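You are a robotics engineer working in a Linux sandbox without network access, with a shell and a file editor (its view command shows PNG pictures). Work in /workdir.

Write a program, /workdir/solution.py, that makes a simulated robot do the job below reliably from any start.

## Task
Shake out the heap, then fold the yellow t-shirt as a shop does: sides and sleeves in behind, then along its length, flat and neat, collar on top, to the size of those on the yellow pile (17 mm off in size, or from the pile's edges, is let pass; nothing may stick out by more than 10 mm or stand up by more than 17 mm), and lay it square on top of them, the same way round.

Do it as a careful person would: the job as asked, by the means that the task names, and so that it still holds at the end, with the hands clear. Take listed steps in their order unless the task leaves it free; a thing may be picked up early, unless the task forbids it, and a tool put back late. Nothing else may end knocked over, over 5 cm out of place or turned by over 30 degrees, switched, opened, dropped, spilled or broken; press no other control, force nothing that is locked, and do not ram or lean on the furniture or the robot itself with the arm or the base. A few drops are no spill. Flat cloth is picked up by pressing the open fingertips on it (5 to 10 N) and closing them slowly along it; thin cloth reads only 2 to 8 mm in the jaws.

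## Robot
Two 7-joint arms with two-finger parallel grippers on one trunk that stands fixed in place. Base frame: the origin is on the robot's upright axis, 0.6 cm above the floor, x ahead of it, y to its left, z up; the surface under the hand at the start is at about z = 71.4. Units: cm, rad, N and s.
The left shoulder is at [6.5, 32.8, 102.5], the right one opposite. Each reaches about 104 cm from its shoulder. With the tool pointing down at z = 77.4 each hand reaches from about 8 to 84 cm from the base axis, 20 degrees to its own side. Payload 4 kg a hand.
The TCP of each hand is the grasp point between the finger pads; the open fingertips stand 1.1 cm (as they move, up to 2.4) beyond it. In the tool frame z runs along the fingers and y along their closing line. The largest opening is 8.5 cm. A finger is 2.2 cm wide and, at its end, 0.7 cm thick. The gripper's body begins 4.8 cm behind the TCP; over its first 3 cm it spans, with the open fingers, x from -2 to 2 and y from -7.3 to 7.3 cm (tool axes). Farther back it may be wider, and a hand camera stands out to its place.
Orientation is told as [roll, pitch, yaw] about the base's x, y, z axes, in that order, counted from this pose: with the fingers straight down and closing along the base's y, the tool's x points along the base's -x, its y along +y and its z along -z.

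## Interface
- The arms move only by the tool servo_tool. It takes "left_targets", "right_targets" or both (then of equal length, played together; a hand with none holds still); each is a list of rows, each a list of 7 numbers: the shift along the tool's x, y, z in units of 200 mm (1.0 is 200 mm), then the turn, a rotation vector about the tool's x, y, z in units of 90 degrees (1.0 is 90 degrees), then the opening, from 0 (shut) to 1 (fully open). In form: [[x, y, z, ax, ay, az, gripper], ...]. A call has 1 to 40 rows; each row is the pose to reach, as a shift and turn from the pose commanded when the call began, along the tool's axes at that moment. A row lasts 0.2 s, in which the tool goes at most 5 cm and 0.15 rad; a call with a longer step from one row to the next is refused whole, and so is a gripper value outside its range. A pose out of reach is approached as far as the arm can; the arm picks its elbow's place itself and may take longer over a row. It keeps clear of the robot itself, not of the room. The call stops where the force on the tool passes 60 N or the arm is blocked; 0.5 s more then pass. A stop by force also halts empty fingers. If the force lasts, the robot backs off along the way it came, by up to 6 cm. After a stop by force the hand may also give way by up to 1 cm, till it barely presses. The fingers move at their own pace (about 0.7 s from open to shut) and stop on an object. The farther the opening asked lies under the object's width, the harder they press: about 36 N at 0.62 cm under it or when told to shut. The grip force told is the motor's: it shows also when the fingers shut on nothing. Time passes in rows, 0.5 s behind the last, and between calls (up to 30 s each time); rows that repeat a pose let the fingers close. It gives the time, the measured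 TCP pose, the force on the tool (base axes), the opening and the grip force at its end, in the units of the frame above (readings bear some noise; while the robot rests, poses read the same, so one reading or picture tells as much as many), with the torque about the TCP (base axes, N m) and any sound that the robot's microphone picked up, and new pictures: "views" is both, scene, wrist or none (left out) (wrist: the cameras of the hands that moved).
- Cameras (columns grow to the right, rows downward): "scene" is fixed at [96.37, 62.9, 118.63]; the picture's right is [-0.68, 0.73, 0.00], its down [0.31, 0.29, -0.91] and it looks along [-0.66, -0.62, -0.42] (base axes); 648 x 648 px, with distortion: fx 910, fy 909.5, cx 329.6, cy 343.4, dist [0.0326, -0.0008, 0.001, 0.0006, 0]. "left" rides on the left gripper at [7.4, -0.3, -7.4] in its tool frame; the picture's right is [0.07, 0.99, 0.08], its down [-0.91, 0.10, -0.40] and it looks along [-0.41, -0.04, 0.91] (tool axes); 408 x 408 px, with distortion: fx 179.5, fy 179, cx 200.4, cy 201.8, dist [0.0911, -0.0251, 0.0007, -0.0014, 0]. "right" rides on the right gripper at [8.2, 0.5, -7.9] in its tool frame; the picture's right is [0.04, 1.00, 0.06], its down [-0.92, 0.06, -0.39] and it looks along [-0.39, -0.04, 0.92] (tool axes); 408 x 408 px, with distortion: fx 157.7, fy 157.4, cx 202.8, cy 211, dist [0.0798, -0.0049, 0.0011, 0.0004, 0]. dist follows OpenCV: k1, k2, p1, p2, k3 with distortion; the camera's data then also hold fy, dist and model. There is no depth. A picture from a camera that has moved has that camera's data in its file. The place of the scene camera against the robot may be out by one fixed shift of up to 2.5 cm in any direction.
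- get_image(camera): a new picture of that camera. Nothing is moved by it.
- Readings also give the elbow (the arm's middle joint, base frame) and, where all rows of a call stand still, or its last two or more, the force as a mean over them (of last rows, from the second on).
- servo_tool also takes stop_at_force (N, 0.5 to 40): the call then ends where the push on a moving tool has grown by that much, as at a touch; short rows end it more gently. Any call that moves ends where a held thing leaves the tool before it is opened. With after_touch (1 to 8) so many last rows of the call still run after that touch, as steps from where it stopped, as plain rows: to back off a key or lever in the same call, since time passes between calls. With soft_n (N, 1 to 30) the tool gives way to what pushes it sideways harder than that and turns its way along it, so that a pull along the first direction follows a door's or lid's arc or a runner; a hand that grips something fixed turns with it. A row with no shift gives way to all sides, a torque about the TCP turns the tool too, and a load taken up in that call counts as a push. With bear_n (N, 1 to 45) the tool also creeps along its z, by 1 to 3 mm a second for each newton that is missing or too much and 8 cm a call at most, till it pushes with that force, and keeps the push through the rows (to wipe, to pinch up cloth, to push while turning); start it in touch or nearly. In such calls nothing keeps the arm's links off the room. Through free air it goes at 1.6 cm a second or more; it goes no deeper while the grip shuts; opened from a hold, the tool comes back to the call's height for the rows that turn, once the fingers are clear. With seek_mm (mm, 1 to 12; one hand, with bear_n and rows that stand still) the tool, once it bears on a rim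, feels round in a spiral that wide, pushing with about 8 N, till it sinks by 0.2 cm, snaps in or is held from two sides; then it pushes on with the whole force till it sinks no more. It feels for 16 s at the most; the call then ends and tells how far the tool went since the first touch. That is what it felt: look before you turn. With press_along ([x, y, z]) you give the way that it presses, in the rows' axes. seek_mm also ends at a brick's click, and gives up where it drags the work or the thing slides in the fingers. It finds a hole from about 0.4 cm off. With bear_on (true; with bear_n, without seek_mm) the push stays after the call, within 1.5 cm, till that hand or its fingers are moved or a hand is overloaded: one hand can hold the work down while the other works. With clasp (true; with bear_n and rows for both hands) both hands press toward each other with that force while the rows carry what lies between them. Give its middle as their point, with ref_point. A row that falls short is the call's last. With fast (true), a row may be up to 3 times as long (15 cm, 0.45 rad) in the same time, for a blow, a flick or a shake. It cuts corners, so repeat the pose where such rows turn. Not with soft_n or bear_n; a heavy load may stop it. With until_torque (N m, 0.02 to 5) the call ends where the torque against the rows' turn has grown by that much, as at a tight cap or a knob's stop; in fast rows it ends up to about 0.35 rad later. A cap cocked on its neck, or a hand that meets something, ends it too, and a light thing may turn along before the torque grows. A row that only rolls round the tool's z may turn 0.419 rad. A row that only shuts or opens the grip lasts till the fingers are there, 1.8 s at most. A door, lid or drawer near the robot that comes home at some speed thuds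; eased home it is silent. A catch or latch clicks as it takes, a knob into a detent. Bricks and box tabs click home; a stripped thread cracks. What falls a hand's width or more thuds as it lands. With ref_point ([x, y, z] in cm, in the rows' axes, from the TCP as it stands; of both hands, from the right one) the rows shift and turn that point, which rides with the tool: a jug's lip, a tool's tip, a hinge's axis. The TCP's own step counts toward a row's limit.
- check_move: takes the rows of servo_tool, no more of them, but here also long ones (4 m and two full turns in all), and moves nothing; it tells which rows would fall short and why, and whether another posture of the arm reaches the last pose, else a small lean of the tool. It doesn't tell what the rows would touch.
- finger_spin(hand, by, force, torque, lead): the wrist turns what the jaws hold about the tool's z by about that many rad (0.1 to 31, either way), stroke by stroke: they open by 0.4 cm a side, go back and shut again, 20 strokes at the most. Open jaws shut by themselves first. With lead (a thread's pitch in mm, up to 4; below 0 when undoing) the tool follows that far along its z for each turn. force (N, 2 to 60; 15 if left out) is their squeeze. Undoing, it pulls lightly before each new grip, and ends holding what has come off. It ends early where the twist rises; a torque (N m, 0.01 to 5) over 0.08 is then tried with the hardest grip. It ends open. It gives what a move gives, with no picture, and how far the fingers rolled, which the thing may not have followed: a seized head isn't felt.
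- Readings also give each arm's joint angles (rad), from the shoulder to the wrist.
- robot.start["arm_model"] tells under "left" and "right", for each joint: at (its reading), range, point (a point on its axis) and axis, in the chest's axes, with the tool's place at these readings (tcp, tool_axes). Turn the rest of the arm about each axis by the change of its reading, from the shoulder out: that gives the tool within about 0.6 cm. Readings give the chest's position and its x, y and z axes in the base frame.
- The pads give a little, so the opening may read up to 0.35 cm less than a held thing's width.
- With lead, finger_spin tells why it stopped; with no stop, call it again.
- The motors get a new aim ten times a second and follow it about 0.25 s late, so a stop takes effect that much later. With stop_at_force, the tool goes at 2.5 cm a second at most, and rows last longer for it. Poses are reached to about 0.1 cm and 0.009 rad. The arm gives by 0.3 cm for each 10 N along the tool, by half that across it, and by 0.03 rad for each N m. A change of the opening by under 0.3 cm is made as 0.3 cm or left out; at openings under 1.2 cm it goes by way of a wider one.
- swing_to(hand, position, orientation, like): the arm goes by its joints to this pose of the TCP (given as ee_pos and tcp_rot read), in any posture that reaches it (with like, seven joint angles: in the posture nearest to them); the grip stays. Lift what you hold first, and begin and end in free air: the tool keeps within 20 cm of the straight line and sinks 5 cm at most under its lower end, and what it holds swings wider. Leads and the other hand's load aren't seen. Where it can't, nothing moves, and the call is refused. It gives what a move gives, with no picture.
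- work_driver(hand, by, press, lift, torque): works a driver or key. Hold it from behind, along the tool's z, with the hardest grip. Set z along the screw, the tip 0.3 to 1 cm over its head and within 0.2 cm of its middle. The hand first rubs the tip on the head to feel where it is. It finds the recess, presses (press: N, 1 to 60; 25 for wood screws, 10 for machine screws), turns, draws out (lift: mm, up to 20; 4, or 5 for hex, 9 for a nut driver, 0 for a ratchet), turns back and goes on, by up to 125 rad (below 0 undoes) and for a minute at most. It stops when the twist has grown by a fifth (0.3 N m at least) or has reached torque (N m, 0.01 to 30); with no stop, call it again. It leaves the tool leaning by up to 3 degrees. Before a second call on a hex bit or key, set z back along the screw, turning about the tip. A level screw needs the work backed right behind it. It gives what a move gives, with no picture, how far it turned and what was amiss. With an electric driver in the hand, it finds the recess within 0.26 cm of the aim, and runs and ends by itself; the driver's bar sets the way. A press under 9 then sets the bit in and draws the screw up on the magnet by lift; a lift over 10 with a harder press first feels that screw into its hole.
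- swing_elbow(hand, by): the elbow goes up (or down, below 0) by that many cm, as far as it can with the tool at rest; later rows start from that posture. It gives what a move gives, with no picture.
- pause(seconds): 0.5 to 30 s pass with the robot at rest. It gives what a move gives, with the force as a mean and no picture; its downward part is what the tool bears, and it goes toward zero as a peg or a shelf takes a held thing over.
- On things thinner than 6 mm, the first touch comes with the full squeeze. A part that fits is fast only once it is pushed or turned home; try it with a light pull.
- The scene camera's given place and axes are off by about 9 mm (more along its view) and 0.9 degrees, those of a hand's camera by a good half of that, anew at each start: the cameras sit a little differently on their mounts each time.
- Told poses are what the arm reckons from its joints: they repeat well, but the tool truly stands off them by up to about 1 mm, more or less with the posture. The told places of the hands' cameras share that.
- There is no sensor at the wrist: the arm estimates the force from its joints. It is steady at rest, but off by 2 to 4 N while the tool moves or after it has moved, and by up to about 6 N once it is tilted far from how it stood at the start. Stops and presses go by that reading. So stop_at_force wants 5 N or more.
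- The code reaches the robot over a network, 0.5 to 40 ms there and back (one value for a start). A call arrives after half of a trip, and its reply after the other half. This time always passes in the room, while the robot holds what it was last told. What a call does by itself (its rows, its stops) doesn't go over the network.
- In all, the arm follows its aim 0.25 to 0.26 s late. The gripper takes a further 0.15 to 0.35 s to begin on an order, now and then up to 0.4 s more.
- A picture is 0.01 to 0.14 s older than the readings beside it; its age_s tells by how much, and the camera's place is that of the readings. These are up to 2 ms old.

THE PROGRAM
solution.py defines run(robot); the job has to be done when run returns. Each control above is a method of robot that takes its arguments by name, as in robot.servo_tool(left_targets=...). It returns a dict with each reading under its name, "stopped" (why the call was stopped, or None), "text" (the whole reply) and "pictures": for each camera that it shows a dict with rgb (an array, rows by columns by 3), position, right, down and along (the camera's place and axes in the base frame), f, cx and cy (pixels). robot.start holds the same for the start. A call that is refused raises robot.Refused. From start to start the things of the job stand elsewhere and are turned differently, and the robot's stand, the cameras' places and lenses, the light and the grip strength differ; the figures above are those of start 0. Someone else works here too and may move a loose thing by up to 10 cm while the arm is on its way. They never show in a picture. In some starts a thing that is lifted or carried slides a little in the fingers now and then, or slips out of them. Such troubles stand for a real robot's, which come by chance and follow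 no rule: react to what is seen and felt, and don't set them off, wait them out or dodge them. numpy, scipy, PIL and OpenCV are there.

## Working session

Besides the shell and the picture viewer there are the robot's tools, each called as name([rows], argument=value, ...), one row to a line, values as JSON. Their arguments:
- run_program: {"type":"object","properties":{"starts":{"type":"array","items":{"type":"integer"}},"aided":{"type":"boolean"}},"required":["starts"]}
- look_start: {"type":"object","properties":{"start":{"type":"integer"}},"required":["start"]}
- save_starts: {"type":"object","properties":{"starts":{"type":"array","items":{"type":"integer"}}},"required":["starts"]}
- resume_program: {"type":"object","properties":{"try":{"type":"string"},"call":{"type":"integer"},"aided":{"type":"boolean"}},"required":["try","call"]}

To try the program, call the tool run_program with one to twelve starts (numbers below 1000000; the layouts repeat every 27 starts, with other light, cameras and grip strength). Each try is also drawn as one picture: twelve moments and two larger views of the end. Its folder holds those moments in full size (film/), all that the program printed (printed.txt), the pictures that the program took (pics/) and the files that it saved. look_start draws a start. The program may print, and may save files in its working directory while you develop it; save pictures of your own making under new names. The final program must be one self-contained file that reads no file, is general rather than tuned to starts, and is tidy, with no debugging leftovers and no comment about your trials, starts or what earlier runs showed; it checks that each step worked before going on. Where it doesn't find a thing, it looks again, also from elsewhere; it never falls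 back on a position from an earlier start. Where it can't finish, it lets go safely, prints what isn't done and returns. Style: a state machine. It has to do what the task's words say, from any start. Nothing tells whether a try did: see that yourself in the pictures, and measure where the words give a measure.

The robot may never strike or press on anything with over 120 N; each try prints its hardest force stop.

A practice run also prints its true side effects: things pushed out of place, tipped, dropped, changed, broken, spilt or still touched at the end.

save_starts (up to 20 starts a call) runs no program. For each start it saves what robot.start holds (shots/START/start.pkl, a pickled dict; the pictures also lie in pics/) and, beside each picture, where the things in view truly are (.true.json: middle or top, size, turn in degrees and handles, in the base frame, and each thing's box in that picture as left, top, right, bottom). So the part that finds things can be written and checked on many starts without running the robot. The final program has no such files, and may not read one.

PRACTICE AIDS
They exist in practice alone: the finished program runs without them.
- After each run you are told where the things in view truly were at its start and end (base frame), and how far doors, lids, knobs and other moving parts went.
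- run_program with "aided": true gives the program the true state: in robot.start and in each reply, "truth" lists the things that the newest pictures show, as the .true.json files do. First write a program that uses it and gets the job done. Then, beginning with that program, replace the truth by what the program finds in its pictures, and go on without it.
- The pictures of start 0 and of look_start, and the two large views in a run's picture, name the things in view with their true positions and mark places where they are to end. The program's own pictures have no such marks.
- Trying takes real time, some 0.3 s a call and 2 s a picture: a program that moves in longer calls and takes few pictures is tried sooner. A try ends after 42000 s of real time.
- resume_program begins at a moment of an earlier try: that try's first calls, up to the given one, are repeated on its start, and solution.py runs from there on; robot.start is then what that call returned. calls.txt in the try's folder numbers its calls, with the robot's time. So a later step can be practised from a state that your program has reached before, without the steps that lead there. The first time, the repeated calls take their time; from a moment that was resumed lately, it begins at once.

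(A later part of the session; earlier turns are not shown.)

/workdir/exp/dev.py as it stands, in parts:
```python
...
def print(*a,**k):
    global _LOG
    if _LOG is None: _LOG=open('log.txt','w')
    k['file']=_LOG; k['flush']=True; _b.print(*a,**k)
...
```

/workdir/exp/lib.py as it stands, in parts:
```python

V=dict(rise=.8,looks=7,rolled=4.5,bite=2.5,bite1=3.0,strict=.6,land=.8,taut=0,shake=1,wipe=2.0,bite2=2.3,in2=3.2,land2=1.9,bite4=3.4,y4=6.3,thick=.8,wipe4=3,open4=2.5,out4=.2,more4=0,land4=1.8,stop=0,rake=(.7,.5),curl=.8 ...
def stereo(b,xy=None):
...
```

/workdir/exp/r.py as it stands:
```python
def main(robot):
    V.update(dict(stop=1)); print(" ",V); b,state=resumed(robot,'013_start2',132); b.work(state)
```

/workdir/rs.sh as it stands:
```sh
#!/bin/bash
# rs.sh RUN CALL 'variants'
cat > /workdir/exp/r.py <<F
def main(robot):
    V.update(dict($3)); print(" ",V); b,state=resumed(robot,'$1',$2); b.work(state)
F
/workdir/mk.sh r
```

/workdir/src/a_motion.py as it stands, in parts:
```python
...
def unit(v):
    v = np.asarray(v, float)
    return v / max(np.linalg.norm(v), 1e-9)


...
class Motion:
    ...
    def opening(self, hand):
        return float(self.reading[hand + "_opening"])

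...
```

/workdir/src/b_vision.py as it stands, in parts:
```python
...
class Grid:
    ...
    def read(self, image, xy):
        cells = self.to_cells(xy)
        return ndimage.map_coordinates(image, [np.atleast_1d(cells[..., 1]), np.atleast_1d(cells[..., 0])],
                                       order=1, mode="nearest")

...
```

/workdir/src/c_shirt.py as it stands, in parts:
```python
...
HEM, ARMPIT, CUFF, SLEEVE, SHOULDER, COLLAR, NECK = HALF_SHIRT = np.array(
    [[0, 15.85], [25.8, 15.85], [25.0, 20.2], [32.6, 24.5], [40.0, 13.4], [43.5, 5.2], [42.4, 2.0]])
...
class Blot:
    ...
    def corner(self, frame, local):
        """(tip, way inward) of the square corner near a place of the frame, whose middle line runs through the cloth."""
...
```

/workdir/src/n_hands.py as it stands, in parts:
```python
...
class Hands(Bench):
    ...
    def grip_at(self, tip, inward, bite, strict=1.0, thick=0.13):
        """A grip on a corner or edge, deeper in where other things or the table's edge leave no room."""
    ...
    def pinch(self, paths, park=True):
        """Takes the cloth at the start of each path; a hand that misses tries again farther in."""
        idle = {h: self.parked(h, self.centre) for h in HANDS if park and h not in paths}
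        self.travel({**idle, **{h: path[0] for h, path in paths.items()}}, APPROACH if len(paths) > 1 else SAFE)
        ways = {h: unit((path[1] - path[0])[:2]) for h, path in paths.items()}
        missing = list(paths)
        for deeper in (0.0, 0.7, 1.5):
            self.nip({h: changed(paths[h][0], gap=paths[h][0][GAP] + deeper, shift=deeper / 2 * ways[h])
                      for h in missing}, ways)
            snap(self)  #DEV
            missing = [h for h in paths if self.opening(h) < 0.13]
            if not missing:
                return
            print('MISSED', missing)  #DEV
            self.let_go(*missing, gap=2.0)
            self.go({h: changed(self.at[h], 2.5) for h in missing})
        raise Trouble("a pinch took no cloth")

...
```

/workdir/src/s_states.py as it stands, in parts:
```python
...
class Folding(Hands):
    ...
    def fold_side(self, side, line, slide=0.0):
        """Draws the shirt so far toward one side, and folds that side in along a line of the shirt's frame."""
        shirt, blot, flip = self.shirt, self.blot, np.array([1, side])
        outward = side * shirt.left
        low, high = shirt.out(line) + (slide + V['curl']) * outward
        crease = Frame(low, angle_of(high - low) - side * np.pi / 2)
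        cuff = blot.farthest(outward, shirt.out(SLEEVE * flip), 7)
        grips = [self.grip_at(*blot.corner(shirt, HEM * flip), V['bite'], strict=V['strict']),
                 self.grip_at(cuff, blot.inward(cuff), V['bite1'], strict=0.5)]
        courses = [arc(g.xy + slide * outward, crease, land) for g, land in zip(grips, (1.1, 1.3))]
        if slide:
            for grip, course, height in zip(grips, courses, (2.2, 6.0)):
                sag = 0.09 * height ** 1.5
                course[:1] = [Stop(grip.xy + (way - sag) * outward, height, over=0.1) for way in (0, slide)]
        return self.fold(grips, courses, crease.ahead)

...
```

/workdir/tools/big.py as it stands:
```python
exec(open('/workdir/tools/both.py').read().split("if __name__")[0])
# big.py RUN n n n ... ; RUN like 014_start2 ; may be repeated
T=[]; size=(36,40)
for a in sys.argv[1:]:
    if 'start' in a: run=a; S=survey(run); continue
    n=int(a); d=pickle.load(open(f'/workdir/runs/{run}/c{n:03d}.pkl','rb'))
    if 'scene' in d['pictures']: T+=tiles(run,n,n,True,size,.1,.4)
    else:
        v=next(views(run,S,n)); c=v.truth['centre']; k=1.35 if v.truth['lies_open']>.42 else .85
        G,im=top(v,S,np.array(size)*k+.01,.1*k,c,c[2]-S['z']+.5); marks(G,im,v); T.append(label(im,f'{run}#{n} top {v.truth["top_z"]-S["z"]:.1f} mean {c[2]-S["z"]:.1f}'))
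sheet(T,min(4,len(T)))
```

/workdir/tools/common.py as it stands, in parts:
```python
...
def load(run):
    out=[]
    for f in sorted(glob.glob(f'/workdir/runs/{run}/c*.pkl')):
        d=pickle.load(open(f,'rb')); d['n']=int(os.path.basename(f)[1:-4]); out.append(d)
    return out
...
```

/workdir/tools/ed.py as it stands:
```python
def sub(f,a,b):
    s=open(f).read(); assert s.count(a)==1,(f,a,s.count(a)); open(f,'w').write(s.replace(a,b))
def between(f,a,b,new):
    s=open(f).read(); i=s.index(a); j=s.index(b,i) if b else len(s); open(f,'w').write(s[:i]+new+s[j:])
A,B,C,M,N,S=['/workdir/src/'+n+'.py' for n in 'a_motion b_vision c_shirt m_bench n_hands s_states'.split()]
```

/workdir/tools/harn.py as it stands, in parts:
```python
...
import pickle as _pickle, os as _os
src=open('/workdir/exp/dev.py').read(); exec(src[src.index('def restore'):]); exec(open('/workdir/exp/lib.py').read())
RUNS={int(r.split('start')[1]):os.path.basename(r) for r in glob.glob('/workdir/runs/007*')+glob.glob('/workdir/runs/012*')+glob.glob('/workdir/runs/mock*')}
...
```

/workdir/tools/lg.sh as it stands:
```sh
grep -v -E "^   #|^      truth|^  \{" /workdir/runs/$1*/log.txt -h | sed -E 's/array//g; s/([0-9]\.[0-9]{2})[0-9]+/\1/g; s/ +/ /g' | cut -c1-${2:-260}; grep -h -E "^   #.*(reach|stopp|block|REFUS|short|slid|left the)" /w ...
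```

```bash
cd /workdir && cat tools/mock.py; python3 tools/pinches.py 013 2>&1 | tail -80
```

```text
"""Kinematic stand-in for the robot with a flat drawn scene; only for finding slips in the code."""
import pickle,json,sys,os,runpy,numpy as np,cv2,time
from scipy.spatial.transform import Rotation as Rot
def hd(a): return np.array([np.cos(a),np.sin(a)])
def tf(o,a,P): return np.array(o[:2])+np.array(P,float)@np.array([hd(a),hd(a+np.pi/2)])
def rect(l,w): return np.array([[1,1],[1,-1],[-1,-1],[-1,1]])*[l/2,w/2]
HALF=[(0,0),(0,15.85),(25.8,15.85),(25,20.2),(32.6,24.5),(40,13.4),(43.5,5.2),(42.4,0)]
TEE=np.array(HALF+[(x,-y) for x,y in HALF[-2:0:-1]])-[21.5,0]
class Mock:
    class Refused(Exception): pass
    def __init__(s,start,S):
        s.S=S; s.start=d=pickle.load(open(f'/workdir/shots/{start}/start.pkl','rb'))
        L=json.load(open('/workdir/tools/layouts.json'))[str(start%27)]; s.L=L; s.z=L['z']
        s.p={h:np.array(d[h+'_ee_pos']) for h in('left','right')}; s.R={h:Rot.from_euler('xyz',d[h+'_tcp_rot']).as_matrix()*[-1,1,-1] for h in s.p}; s.g={h:1. for h in s.p}
        s.t=0; s.arm={h:S['Arm'](d['arm_model'][h],np.array(d['chest position'])) for h in s.p}
        s.cloth=[tf(L['heap'],0,[hd(a)*(9+2*np.sin(3*a)) for a in np.arange(0,6.2,.3)])]; s.corners=s.cloth[0][:4]; s.face=None; s.on_release=None; s.rays={}; s.warn=[]
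    def flat(s,o,a,face=False):
        s.cloth=[tf(o,a,TEE)]; s.corners=s.cloth[0][[1,-1,-4,4]]; s.face=(tf(o,a,[9,0]),a) if face else None
    def reply(s,**k):
        o=dict(stopped=None,text='',time=round(s.t,1),pictures={})
        d=s.p['left']-s.p['right']; T=max(0,np.linalg.norm(d)-40)*2*(s.g['left']+s.g['right']<.02)
        for h in s.p:
            o[h+'_ee_pos']=s.p[h].round(2).tolist(); o[h+'_tcp_rot']=Rot.from_matrix(s.R[h]*[-1,1,-1]).as_euler('xyz').round(3).tolist()
            o[h+'_contact_force']=((1 if h=='right' else -1)*T*d/np.linalg.norm(d)).round(1).tolist(); o[h+'_opening']=round(max(.3,s.g[h]*8.5),2); o[h+'_grasp_force']=0; o[h+'_joint angles']=[0]*7
        return o
    def aspose(s,h):
        m=object.__new__(s.S['Motion']); m.reading=s.reply(); m.arm=s.arm; return m,m.measured(h)
    def servo_tool(s,**k):
        R={h:np.array(k[h+'_targets']) for h in s.p if h+'_targets' in k}; n={len(r) for r in R.values()}; assert len(n)==1 and 1<=min(n)<=40
        json.dumps(k); f=3 if k.get('fast') else 1; p0=dict(s.p); R0=dict(s.R)
        for i in range(min(n)):
            for h,r in R.items():
                p=p0[h]+R0[h]@r[i,:3]*20; Q=R0[h]@Rot.from_rotvec(r[i,3:6]*np.pi/2).as_matrix()
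                if np.linalg.norm(p-s.p[h])>5*f or Rot.from_matrix(Q.T@s.R[h]).magnitude()>.15*f or not 0<=r[i,6]<=1: s.p=p0; s.R=R0; s.warn.append('REFUSED step'); raise s.Refused('step too long')
                if s.g[h]<.01 and r[i,6]>.1 and s.on_release: s.on_release(s,h)
                s.p[h],s.R[h],s.g[h]=p,Q,r[i,6]
            P={h:s.aspose(h)[1] for h in s.p}; m=s.aspose('left')[0]; m.at=P
            for h in R:
                q=s.arm[h].joints(P[h]); W=np.linalg.norm(s.p[h]-31*s.R[h][:,2]-s.arm[h].shoulder)
                if (q is None and not 25<W<73.3) or (q is not None and (np.abs(q)>s.arm[h].limits+.02).any()): s.warn.append(f'reach {h} t={s.t:.1f} {P[h].round(2)} {W:.1f} {q}')
                if P[h][2]<s.z-1: s.warn.append(f'low {h} {P[h]}')
            if m.clearance(P)<0: s.warn.append(f'clash t={s.t:.1f} {m.clearance(P):.1f}')
            s.t+=.2
        if 'bear_n' in k:
            for h in R:
                P=s.aspose(h)[1]; dz=s.S['fingertips'](P)[:,2].min()-s.z
                if dz<3: s.p[h]=s.p[h]-s.R[h][:,2]*dz/s.R[h][2,2]
        s.t+=.5; return s.reply()
    def swing_to(s,hand,position,orientation,like=None):
        s.p[hand]=np.array(position); s.R[hand]=Rot.from_euler('xyz',orientation).as_matrix()*[-1,1,-1]; s.t+=5; return s.reply()
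    def pause(s,seconds): s.t+=seconds; return s.reply()
    def get_image(s,camera):
        h=camera; p=dict(s.start['pictures'][h]); R0=Rot.from_euler('xyz',s.start[h+'_tcp_rot']).as_matrix()*[-1,1,-1]; M=s.R[h]@R0.T
        p['position']=s.p[h]+M@(p['position']-s.start[h+'_ee_pos'])
        for a in('right','down','along'): p[a]=M@p[a]
        K=np.array([[p['f'],0,p['cx']],[0,p['fy'],p['cy']],[0,0,1]])
        if h not in s.rays: s.rays[h]=cv2.undistortPoints(np.indices((408,408))[::-1].reshape(2,-1).T[:,None].astype('f8').copy(),K,p['dist']).reshape(408,408,2)
        r=s.rays[h][...,:1]*p['right']+s.rays[h][...,1:]*p['down']+p['along']; L=s.L
        im=np.zeros((408,408,3),'f4')+(150,110,90)
        def layer(z,shapes):
            T=np.zeros((1100,1600,4),'u1')
            for P,c in shapes: cv2.fillPoly(T,[np.round(((np.array(P)+[0,110])*7)[:,::-1]*8).astype('i4')],(*c,255),shift=3)
            X=p['position']+r*((z-p['position'][2])/np.minimum(r[...,2:],-1e-3))
            o=cv2.remap(cv2.blur(T,(3,3)),((X[...,1]+110)*7).astype('f4'),(X[...,0]*7).astype('f4'),cv2.INTER_LINEAR).astype('f4')
            im[:]=im*(1-o[...,3:]/255)+o[...,:3]
        C=lambda c,r:[np.array(c)+r*hd(a) for a in np.arange(0,6.28,.2)]
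        def prt(o,a): return [(tf(o,a,P),c) for P,c in((rect(3.5,4.3)+(-.5,2.35),(190,50,40)),(rect(2.8,6.5)+(-3.7,-2),(190,50,40)),(C((-5,3),2.8),(50,45,40)),(C((-6.1,-3.6),1.9),(50,45,40)),(C((-5,3),1.3),(200,200,195)),(C((-6.1,-3.6),.75),(200,200,195)),(rect(2.1,2.7)+(-.5,2.35),(190,200,210)))]
        Y=(175,140,55); E=L['edge']
        layer(s.z,[(tf(E,E[2],rect(70,124)+(35,0)),(125,125,125)),(tf(L['tray'],E[2],rect(28.4,27.4)),(110,70,55)),(tf(L['tray'],E[2],rect(16,26)+(36,-24)),(220,190,180))])
        layer(s.z+.5,[(P,Y) for P in s.cloth]+(prt(*s.face) if s.face else []))
        pl=L['pile']; layer(s.z+3.7,[(tf(pl,pl[2],rect(21.4,18)),Y)]+prt(pl,pl[2]))
        p['rgb']=np.clip(im+np.random.randn(408,408,3),0,255).astype('u1')
        c3=np.c_[s.corners,[s.z]*4].round(1).tolist()
        return dict(stopped=None,text='taken',pictures={h:p},truth=[dict(name='yellow t-shirt',own_corners=c3,neck=c3[0],lies_open=0,top_z=0,centre=c3[0])])
    def state(s,b,name):
        last=getattr(s,'last',None); s.last=name; s.trace=getattr(s,'trace',[])+[name]; a=s.L['edge'][2]
        tips={h:(s.p[h]+2.4*s.R[h][:,2])[:2] for h in s.p}; mid=(tips['left']+tips['right'])/2
        if last=='spread':
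            T=TEE.copy(); T[:,0]=np.minimum(T[:,0],10); s.cloth=[tf(mid-9*hd(a),a,T)]; s.face=None; s.lifts=0
        if last=='lift_by_hem' and name=='sort_out':
            d=b.laid[0]-b.laid[1]; an=np.arctan2(d[1],d[0])+np.pi/2; mid=(b.laid[0]+b.laid[1])/2
            if hd(an)@(b.centre-mid)<0: an+=np.pi
            s.lifts+=1; s.pose=(mid+19.9*hd(an),an); s.flat(*s.pose,face=s.lifts==1); s.T=TEE.copy()
        def later(T):
            s.T=T
            def rel(s,h): s.cloth=[tf(*s.pose,s.T)]
            s.on_release=rel
        s.on_release=None
        if name.endswith('_side'):
            T=s.T.copy(); k=1 if 'first' in name else -1; T[T[:,1]==13.4*k,0]=20.1; T[:,1]=k*np.minimum(k*T[:,1],9.1); later(T)
            if k>0:
                p0=s.pose
                def rel(s,h): s.pose=(p0[0]+b.slid*hd(p0[1]+np.pi/2),p0[1]); s.cloth=[tf(*s.pose,s.T)]
                s.on_release=rel
        if name=='fold_length':
            T=s.T.copy(); T[:,0]=np.maximum(T[:,0],-.2); later(T)
        if name=='draw_from_edge': later(s.T-[6,0])
        if name=='check': s.cloth=[]
def one(st):
    d=f'/tmp/mock/{st}'; os.system(f'rm -rf {d}'); os.makedirs(d); os.chdir(d); os.environ['START']=str(st)
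    S=runpy.run_path('/workdir/solution.py'); m=Mock(st,S); t0=time.time()
    try: S['run'](m)
    except Exception as e:
        import traceback; m.warn.insert(0,traceback.format_exc()[-330:])
    L=open('log.txt').read().split('\n')
    return ' '.join([str(st),'t=%.0f cpu=%.0f'%(m.t,time.time()-t0),m.trace[-1],str(len(m.trace))]+[l[5:12] if l[0]=='P' else l[5:13] if l[:5]=='SIDE ' else l for l in L if l.startswith(('PLAN','SIDE sl')) or (': ' in l and l[0]!=' ')])[:250]+''.join('\n    '+w[:700] for w in m.warn[::max(1,len(m.warn)//2)][:3])
if __name__=='__main__':
    import multiprocessing as mp
    with mp.Pool(min(os.cpu_count(),8)) as P:
        for r in P.imap(one,list(map(int,sys.argv[1:]))): print(r,flush=True)
 3 135 fold_side    l lean 0.26 dF  2.6 z  0.15  0.17 o 0.27>0.27
 3 147 fold_side    l lean 0.01 dF  6.0 z  0.16  0.19 o 0.15>0.11
 3 163 fold_side    l lean 0.00 dF  5.5 z  0.38  0.38 o 0.30>0.30 | r lean 0.50 dF  6.9 z  0.13  0.19 o 0.23>0.23
 3 179 fold_length  l lean 0.36 dF  2.1 z  0.15  0.59 o 0.65>0.46 | r lean 0.61 dF  5.7 z  0.02  0.37 o 0.34>0.34
 3 198 stack        l lean 0.13 dF  2.1 z  0.16  1.04 o 0.76>0.72 | r lean 0.17 dF  7.0 z -0.00  0.86 o 0.72>0.68
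 4  55 shake_out    l lean 0.00 dF -3.3 z  1.09  1.09 o 0.48>0.44
 4  66 shake_out    r lean 0.50 dF  4.1 z  0.44  0.44 o 0.37>0.31
 4  79 shake_out    l lean 0.01 dF -0.8 z  0.80  0.82 o 0.24>0.20
 4 103 lift_by_hem  l lean 0.01 dF  5.3 z  0.22  0.23 o 0.27>0.24 | r lean 0.16 dF  3.6 z  0.27  0.31 o 0.31>0.27
 4 120 lift_by_tips l lean 0.15 dF  5.7 z  0.19  0.24 o 0.37>0.37 | r lean 0.00 dF  4.2 z  0.24  0.25 o 0.27>0.27
 4 140 lift_by_tips l lean 0.00 dF  5.5 z  0.21  0.23 o 0.27>0.27 | r lean 0.25 dF  7.0 z  0.26  0.28 o 0.37>0.37
 4 161 lift_by_hem  l lean 0.00 dF  6.3 z  0.24  0.24 o 0.24>0.24 | r lean 0.00 dF  3.9 z  0.19  0.21 o 0.24>0.24
 4 178 fold_side    l lean 0.15 dF  4.3 z  0.21  0.21 o 0.27>0.27
 4 190 fold_side    l lean 0.01 dF  5.6 z  0.13  0.14 o 0.00>-
 8  55 shake_out    l lean 0.00 dF  4.3 z  0.23  0.24 o 0.36>0.36
 8  66 shake_out    r lean 0.31 dF  5.0 z  0.21  0.22 o 0.28>0.20
 8  79 shake_out    l lean 0.00 dF  1.7 z  0.41  0.43 o 0.48>0.24
 8  99 lift_by_hem  l lean 0.01 dF  4.3 z  0.25  0.31 o 0.28>0.28 | r lean 0.30 dF  5.7 z  0.31  0.32 o 0.16>0.00
 8 114 shake_out    l lean 0.01 dF  4.2 z  0.49  0.55 o 0.48>0.28
 8 125 shake_out    r lean 0.06 dF  6.0 z  0.15  0.20 o 0.36>0.32
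 8 138 shake_out    l lean 0.01 dF  3.7 z  0.18  0.21 o 0.32>0.32
 8 158 lift_by_tips l lean 0.01 dF  4.6 z  0.23  0.26 o 0.28>0.24 | r lean 0.25 dF  4.4 z  0.24  0.24 o 0.36>0.36
 8 177 lift_by_tips l lean 0.00 dF  4.7 z  0.53  0.54 o 0.40>0.32 | r lean 0.01 dF  4.3 z  0.18  0.22 o 0.28>0.28
 8 196 lift_by_tips l lean 0.01 dF  1.8 z  0.40  0.40 o 0.20>0.20 | r lean 0.00 dF  4.6 z  0.25  0.27 o 0.32>0.32
 8 216 lift_by_tips l lean 0.11 dF  4.6 z  0.47  0.48 o 0.40>0.32 | r lean 0.01 dF  5.9 z  0.21  0.24 o 0.28>0.24
 9  55 shake_out    l lean 0.01 dF  5.9 z  0.21  0.27 o 0.36>0.20
 9  66 shake_out    r lean 0.01 dF  2.6 z  0.47  0.50 o 0.27>0.27
 9  79 shake_out    l lean 0.00 dF  5.3 z  0.22  0.23 o 0.36>0.36
 9 100 lift_by_tips l lean 0.00 dF  3.5 z  0.41  0.41 o 0.24>0.15 | r lean 0.00 dF  6.7 z  0.18  0.18 o 0.36>0.32
 9 119 lift_by_hem  l lean 0.01 dF  6.6 z  0.24  0.27 o 0.27>0.20 | r lean 0.00 dF  6.6 z  0.22  0.22 o 0.27>0.27
 9 136 lift_by_tips l lean 0.20 dF  6.4 z  0.17  0.19 o 0.32>0.27 | r lean 0.00 dF  4.5 z  0.33  0.33 o 0.27>0.24
 9 154 lift_by_tips l lean 0.00 dF  3.0 z  0.41  0.43 o 0.41>0.36 | r lean 0.25 dF  7.0 z  0.11  0.16 o 0.24>0.24
 9 173 lift_by_hem  l lean 0.01 dF  7.3 z  0.24  0.26 o 0.44>0.00 | r lean 0.91 dF  6.2 z  0.28  0.30 o 0.36>0.27
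 9 188 shake_out    l lean 0.00 dF  6.8 z  0.70  0.72 o 0.41>0.00
12  55 shake_out    l lean 0.01 dF  2.4 z  0.40  0.44 o 0.35>0.33
12  66 shake_out    r lean 0.16 dF  5.6 z  0.21  0.27 o 0.33>0.28
12  79 shake_out    l lean 0.00 dF  4.5 z  0.25  0.25 o 0.35>0.33
12 100 lift_by_hem  l lean 0.01 dF  7.7 z  0.19  0.20 o 0.28>0.28 | r lean 0.40 dF  5.5 z  0.09  0.10 o 0.28>0.28
12 117 lift_by_hem  l lean 0.10 dF  5.1 z  0.16  0.16 o 0.28>0.28 | r lean 0.95 dF  3.9 z  0.11  0.12 o 0.25>0.20
12 134 lift_by_hem  l lean 0.15 dF  3.6 z  0.37  0.38 o 0.00>0.00 | r lean 0.24 dF  7.6 z  0.23  0.29 o 0.28>0.28
12 148 shake_out    l lean 0.00 dF  2.0 z  0.50  0.51 o 0.33>0.33
12 159 shake_out    r lean 0.31 dF  3.2 z  0.39  0.41 o 0.28>0.28
12 172 shake_out    l lean 0.01 dF  5.9 z  0.18  0.26 o 0.45>0.25
12 192 lift_by_tips l lean 0.01 dF  6.7 z  0.21  0.24 o 0.28>0.28 | r lean 0.02 dF  5.4 z  0.08  0.17 o 0.33>0.28
12 212 lift_by_hem  l lean 0.00 dF  4.4 z  0.18  0.19 o 0.20>0.20 | r lean 0.01 dF  6.9 z  0.16  0.17 o 0.20>0.20
14  55 shake_out    l lean 0.01 dF  1.2 z  0.42  0.45 o 0.45>0.38
14  66 shake_out    r lean 0.05 dF  6.1 z  0.27  0.32 o 0.24>0.00
14  79 shake_out    l lean 0.00 dF  5.3 z  0.18  0.20 o 0.24>0.24
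14  90 shake_out    r lean 0.16 dF  6.0 z  0.12  0.17 o 0.32>0.32
14 103 shake_out    l lean 0.01 dF  4.8 z  0.25  0.27 o 0.28>0.28
14 124 lift_by_tips l lean 0.00 dF  3.2 z  0.46  0.48 o 0.38>0.35 | r lean 0.01 dF  6.8 z  0.19  0.23 o 0.28>0.28
14 144 lift_by_hem  l lean 0.01 dF  6.5 z  0.19  0.20 o 0.28>0.28 | r lean 0.01 dF  4.3 z  0.23  0.23 o 0.28>0.28
14 161 fold_side    l lean 0.15 dF  6.4 z  0.12  0.13 o 0.24>0.24
14 173 fold_side    l lean 0.01 dF  4.7 z  0.19  0.20 o 0.00>-
20  58 shake_out    l lean 0.01 dF  4.8 z  0.41  0.43 o 0.44>0.44
20  70 shake_out    r lean 0.36 dF  6.3 z  0.43  0.49 o 0.36>0.32
20  83 shake_out    l lean 0.02 dF  6.9 z  0.10  0.19 o 0.36>0.36
20 105 lift_by_tips l lean 0.01 dF  8.6 z  0.33  0.38 o 0.24>0.24 | r lean 0.01 dF  5.9 z  0.23  0.30 o 0.24>0.24
20 124 lift_by_hem  l lean 0.01 dF  9.6 z  0.19  0.21 o 0.20>0.20 | r lean 0.00 dF  7.8 z  0.29  0.29 o 0.16>0.16
20 140 fold_side    l lean 0.00 dF  9.1 z  0.20  0.21 o 0.20>0.20
20 152 fold_side    l lean 0.00 dF  7.0 z  0.01  0.03 o 0.00>-
21  55 shake_out    l lean 0.01 dF  4.5 z  0.36  0.37 o 0.27>0.23
21  66 shake_out    r lean 0.15 dF  5.7 z  0.26  0.31 o 0.43>0.39
21  79 shake_out    l lean 0.01 dF  2.3 z  0.45  0.48 o 0.39>0.35
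21  98 lift_by_hem  l lean 0.01 dF  9.2 z  0.18  0.21 o 0.27>0.27 | r lean 0.01 dF  7.8 z  0.18  0.23 o 0.23>0.23
21 114 fold_side    l lean 0.05 dF  7.5 z  0.17  0.18 o 0.23>0.20
21 126 fold_side    l lean 0.00 dF  9.4 z  0.02  0.02 o 0.16>0.00
26  55 shake_out    l lean 0.00 dF -0.3 z  0.62  0.64 o 0.27>0.27
26  66 shake_out    r lean 0.01 dF  4.0 z  0.40  0.43 o 0.31>0.31
26  79 shake_out    l lean 0.01 dF  3.6 z  0.52  0.54 o 0.43>0.39
26  98 shake_out    l lean 0.01 dF  0.5 z  0.61  0.64 o 0.39>0.35
26 109 shake_out    r lean 0.00 dF  4.5 z  0.44  0.44 o 0.27>0.27
26 122 shake_out    l lean 0.00 dF  6.4 z  0.21  0.23 o 0.27>0.27
26 143 lift_by_tips l lean 0.01 dF  6.1 z  0.21  0.22 o 0.27>0.23 | r lean 0.00 dF  3.8 z  0.22  0.22 o 0.31>0.31
26 162 lift_by_hem  l lean 0.01 dF  3.7 z  0.18  0.22 o 0.23>0.23 | r lean 0.00 dF  0.6 z  0.28  0.29 o 0.27>0.23
26 179 lift_by_hem  l lean 0.25 dF  5.9 z  0.16  0.16 o 0.31>0.20 | r lean 0.25 dF  4.1 z  0.22  0.22 o 0.23>0.23
26 196 fold_side    l lean 0.01 dF -0.1 z  0.34  0.40 o 0.23>0.23 | r lean 0.95 dF  2.7 z  0.18  0.20 o 0.35>0.35
26 212 fold_side    l lean 0.25 dF  6.8 z  0.27  0.28 o 0.43>0.39 | r lean 0.45 dF  0.3 z  0.25  0.25 o 0.20>0.20
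26 228 fold_length  l lean 0.27 dF  1.7 z  0.15  0.61 o 0.35>0.31 | r lean 0.60 dF  0.9 z  0.32  0.72 o 0.20>0.20
26 247 stack        l lean 0.14 dF  2.3 z  0.07  1.02 o 0.62>0.59 | r lean 0.29 dF  1.8 z  0.28  1.21 o 0.74>0.66
```

```bash
cd /workdir && cat > /tmp/e.py <<'E'
exec(open('/workdir/tools/ed.py').read())
sub(S,"""        grips = [self.grip_at(*blot.corner(shirt, HEM * flip), V['bite'], strict=V['strict']),
""","""        corner, inward = blot.corner(shirt, HEM * flip)
        grips = [self.grip_at(corner, unit(inward - 0.3 * outward), V['bite0'], strict=V['strict']),
""")
sub(N,"self.opening(h) < 0.13]","self.opening(h) < (0.18 if deeper < 1 else 0.1)]")
sub('/workdir/exp/lib.py',"bite1=3.0","bite0=3.5,bite1=3.0")
E
python3 /tmp/e.py; ./rs.sh 013_start2 132 'stop=1'
```

```text
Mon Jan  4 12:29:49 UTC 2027
```

resume_program(try="013_start2", call=132, aided=true)

```text
start 2: the program ran to its end; ended at 375 s after 93 calls; force stops 0; side effects: none; picture: runs/017_start2/film.png
truly, at the start (base frame, cm): yellow t-shirt middle [54.2, 41.7, 75.6], its own corners (two of the hem, then the upper outer ends) [[51.4, 39.6, 72.9], [51.6, 42.4, 73.3], [50.5, 52.4, 73.8], [62.4, 38.9, 72.9]], the middle of its top edge [54.8, 44.7, 78.8], 19% lying open; welcome tray middle [43.5, 76.7, 74.0], turned -74.0 degrees
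truly, at the end (base frame, cm): yellow t-shirt middle [70.0, 5.2, 78.4], its own corners (two of the hem, then the upper outer ends) [[78.8, 12.9, 79.7], [81.0, 4.0, 78.2], [70.4, 9.6, 78.9], [71.9, 2.0, 78.3]], the middle of its top edge [78.9, 7.2, 79.8], 27% lying open; folded yellow t-shirt middle [71.8, 4.9, 75.9], turned -69.0 degrees; folded yellow t-shirt middle [71.6, 6.1, 73.8], turned -71.0 degrees
```

```bash
cd /workdir; bash tools/lg.sh 017; python3 tools/pinches.py 017; python3 tools/both.py 017 2:19-93
```

```text
STATE smooth_sleeves 4
CUFFS [0.78 0.91]
STATE fold_first_side 4
PLAN 0.50 20 ('left', ([80.22, 23.98, 72.83, 0.63, 0.1 , 0.11]), ([ 0.3 , 0.05, -0. ]), ([-0.04, 0.15, -0.03])) ('right', ([52.22, 6.84, 72.74, 0.1 , -0. , 0.03]), ([0.3 , 0.15, 0.29]), ([0.49, 0.26, 0.59]))
SIDE slide 0 moved [-0.4 0.17] -0.56 0.87 [(2, -15.9, 8.6), (10, -15.9, 9.0), (20, -15.9, 9.2), (30, -23.5, 9.3), (38, -16.9, 9.5)]
STATE fold_second_side 20
PLAN 1.88 20 ('left', ([72.46, 52.39, 72.94, 0.18, 0.25, 0.02]), ([0.25, 0. , 0. ]), ([0.32, 0.23, 0.11])) ('right', ([39.81, 51.15, 73.39, 1.22, 0.23, 0.55]), ([0.25, 0.55, 0.52]), ([-0.72, 0.38, 0.2 ]))
SIDE [(2, -7.7, 9.0), (10, -8.0, 9.1), (20, -8.7, 9.1), (30, -9.3, 9.0), (38, -9.3, 9.2)]
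STATE fold_length 36
STRIP 43.79 17.58
PLAN 3.00 20 ('right', ([79.75, 29.96, 73.73, 0.73, 0.62, 0.66]), ([ 1.81, -0.21, 0.87]), ([ 2.89, -0.71, 0.51])) ('left', ([77.99, 41.52, 72.95, 1.05, 0.01, 0.17]), ([ 1.81, 0.07, -0.3 ]), ([ 2.56, 0.04, -0.31]))
STATE draw_from_edge 48
PACKET 21.62 18.12 [(-8, -9.0, 9.0), (-4, -9.1, 9.1), (0, -9.2, 9.1), (4, -9.2, 9.4), (8, -9.9, 9.1)]
PLAN 0.14 0 ('left', ([58.53, 32.32, 72.88, -1.34, -0.07, -0.02]), ([-1.34, -0.07, -0.02]), ([-1.34, -0.07, -0.02]))
STATE stack 62
PACKET 21.44 18.07 [(-8, -8.8, 8.9), (-4, -9.1, 9.1), (0, -9.2, 9.1), (4, -9.3, 9.4), (8, -9.5, 9.2)]
PLAN 0.49 20 ('left', ([41.37, 35.49, 73.08, 1.5 , 0.17, -0.01]), ([ 1.79, 0.03, -0.25]), ([ 2.26, -0.03, -0.3 ])) ('right', ([43.3 , 21.59, 73.35, -1.06, 0.02, 0.3 ]), ([-1.35, 0.15, 0.47]), ([-1.47, 0.22, 0.42]))
STATE check 83
RESULT [-0.55 0.27] -1.31 22.04 18.80 [(-8, -9.1, 9.8), (-4, -9.3, 10.0), (0, -9.3, 10.0), (4, -9.1, 9.6), (8, -8.9, 9.8)]
 2   7 fold_first_side l lean 0.16 dF  4.6 z  0.06  0.20 o 0.32>0.32 | r lean 0.04 dF  7.9 z -0.04  0.18 o 0.28>0.28
 2  23 fold_second_side l lean 0.26 dF  8.4 z  0.03  0.19 o 0.32>0.32 | r lean 0.60 dF  5.1 z  0.03  0.21 o 0.24>0.20
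 2  39 fold_length  l lean 0.17 dF  8.2 z  0.00  0.46 o 0.48>0.44 | r lean 0.92 dF  6.2 z -0.00  0.41 o 0.20>0.20
 2  55 draw_from_edge l lean 0.07 dF  7.8 z  0.07  0.44 o 0.48>0.48
 2  72 stack        l lean 0.18 dF  7.9 z -0.07  1.03 o 0.64>0.52 | r lean 0.30 dF  5.4 z -0.08  0.93 o 0.64>0.28
```

View /workdir/view/a.png

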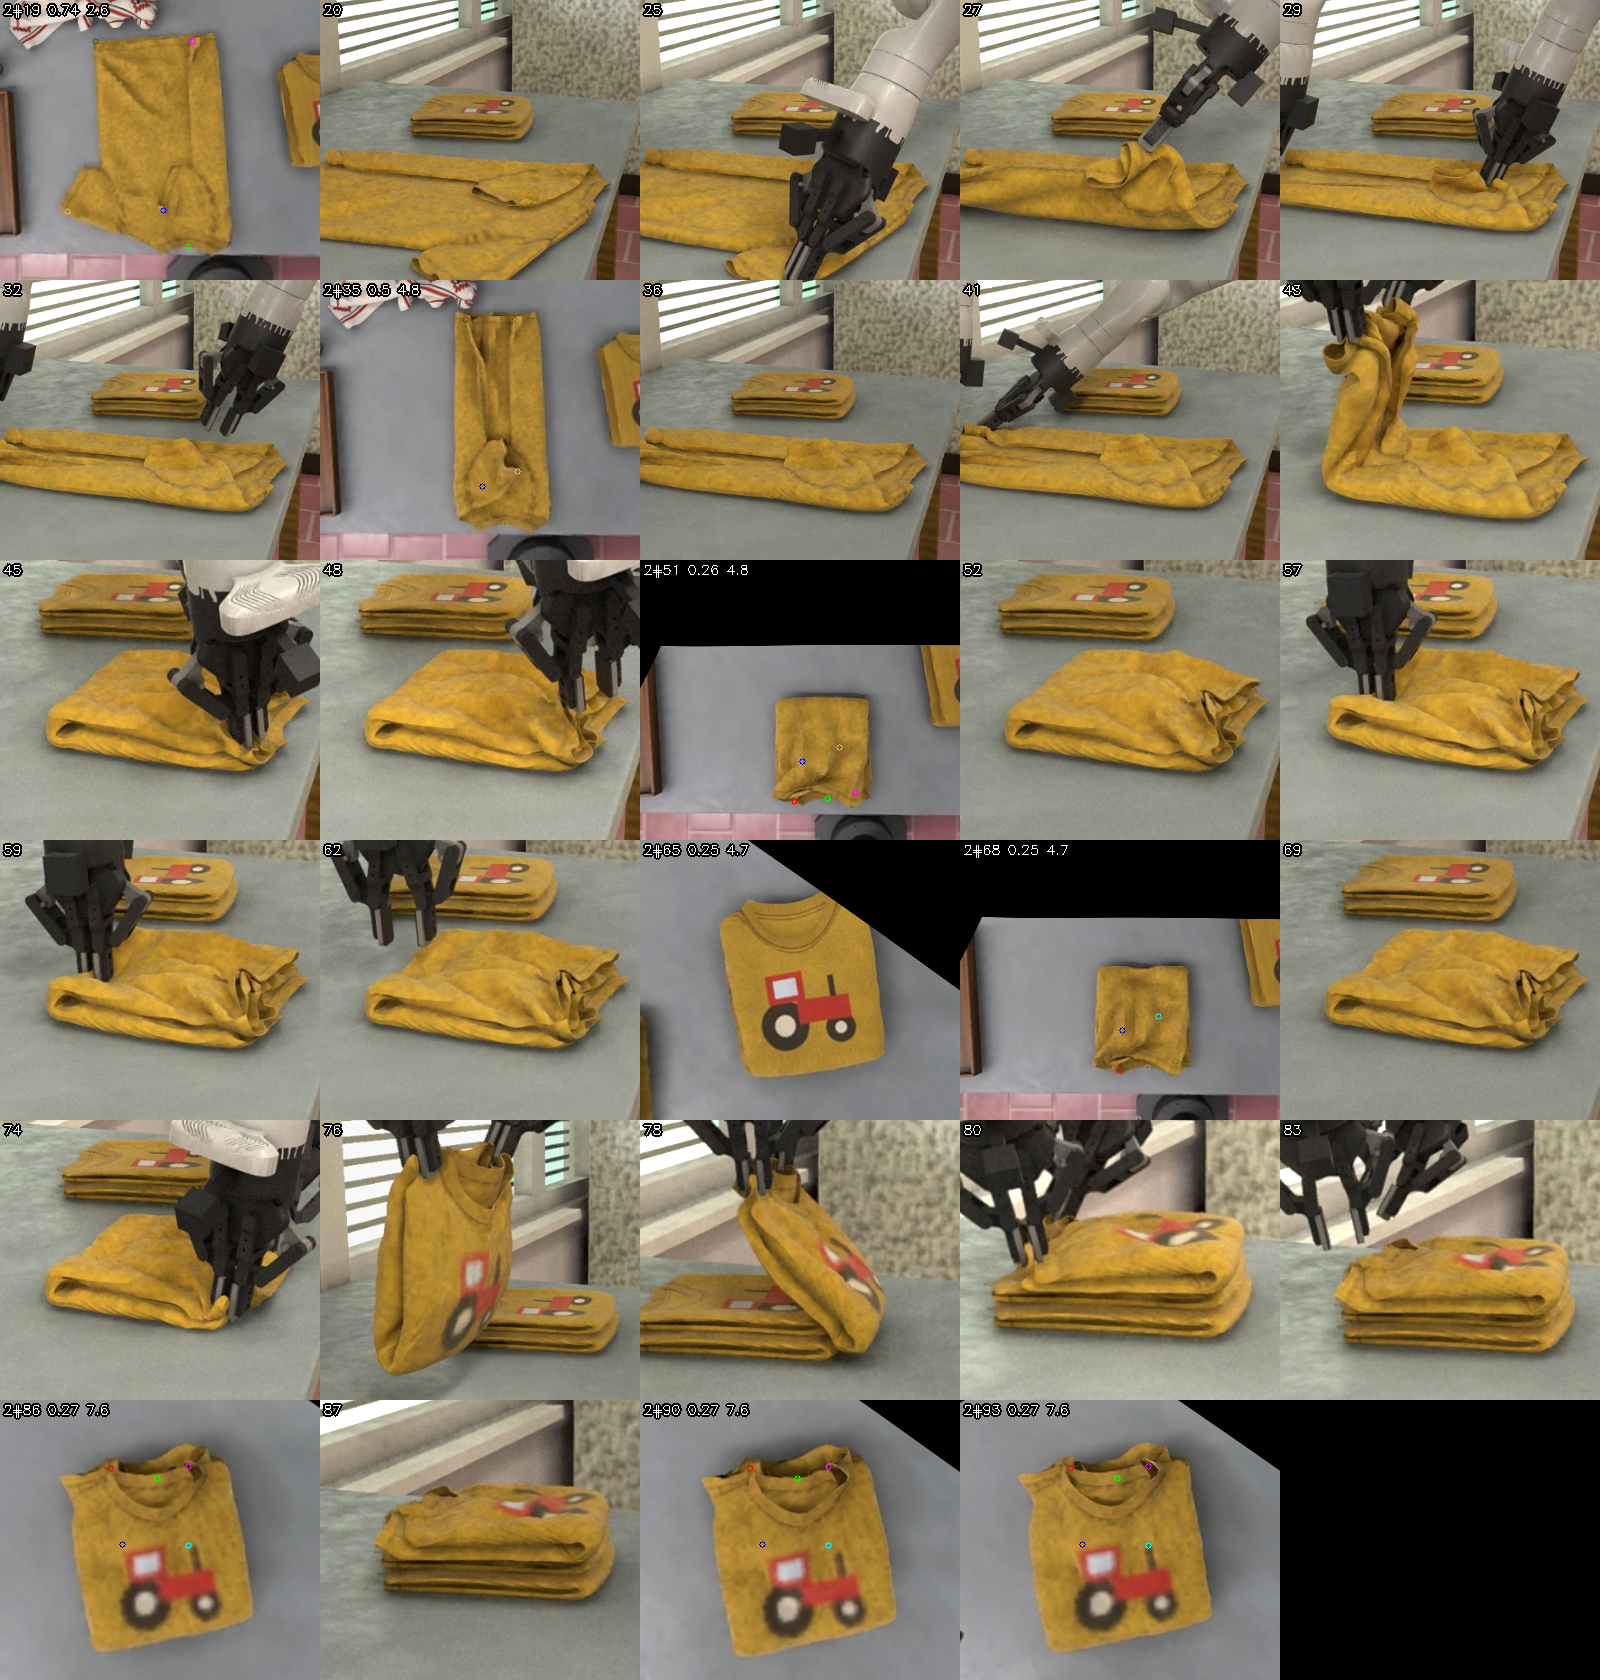

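```bash
cd /workdir && python3 tools/big.py 017_start2 35 36 51 52 86 87 90 93; grep truth runs/017*/log.txt | tail -1; python3 - <<'E'
import pickle
d=pickle.load(open('/workdir/runs/017_start2/c093.pkl','rb'))
for t in d['truth']: print(t)
E
```

```text
      truth [[78.8, 12.9, 79.7], [81.0, 4.0, 78.2], [70.4, 9.6, 78.9], [71.9, 2.0, 78.3]] neck [78.9, 7.2, 79.8] open 0.27 top 80.4 
{'name': 'yellow t-shirt', 'centre': [70.0, 5.2, 78.4], 'corners': [[65.8, -6.9, 77.6], [83.6, 2.4, 77.8], [76.4, 18.1, 78.2], [58.0, 9.6, 78.6]], 'top_z': 80.4, 'own_corners': [[78.8, 12.9, 79.7], [81.0, 4.0, 78.2], [70.4, 9.6, 78.9], [71.9, 2.0, 78.3]], 'lies_open': 0.27, 'neck': [78.9, 7.2, 79.8]}
{'name': 'folded yellow t-shirt', 'centre': [71.8, 4.9, 75.9], 'size': [18.9, 22.9, 2.1], 'yaw': -69.0, 'tilt': 0, 'foot_top_z': [74.9, 77.0]}
{'name': 'folded yellow t-shirt', 'centre': [71.6, 6.1, 73.8], 'size': [18.9, 22.9, 2.1], 'yaw': -71.0, 'tilt': 0, 'foot_top_z': [72.6, 75.0]}
```

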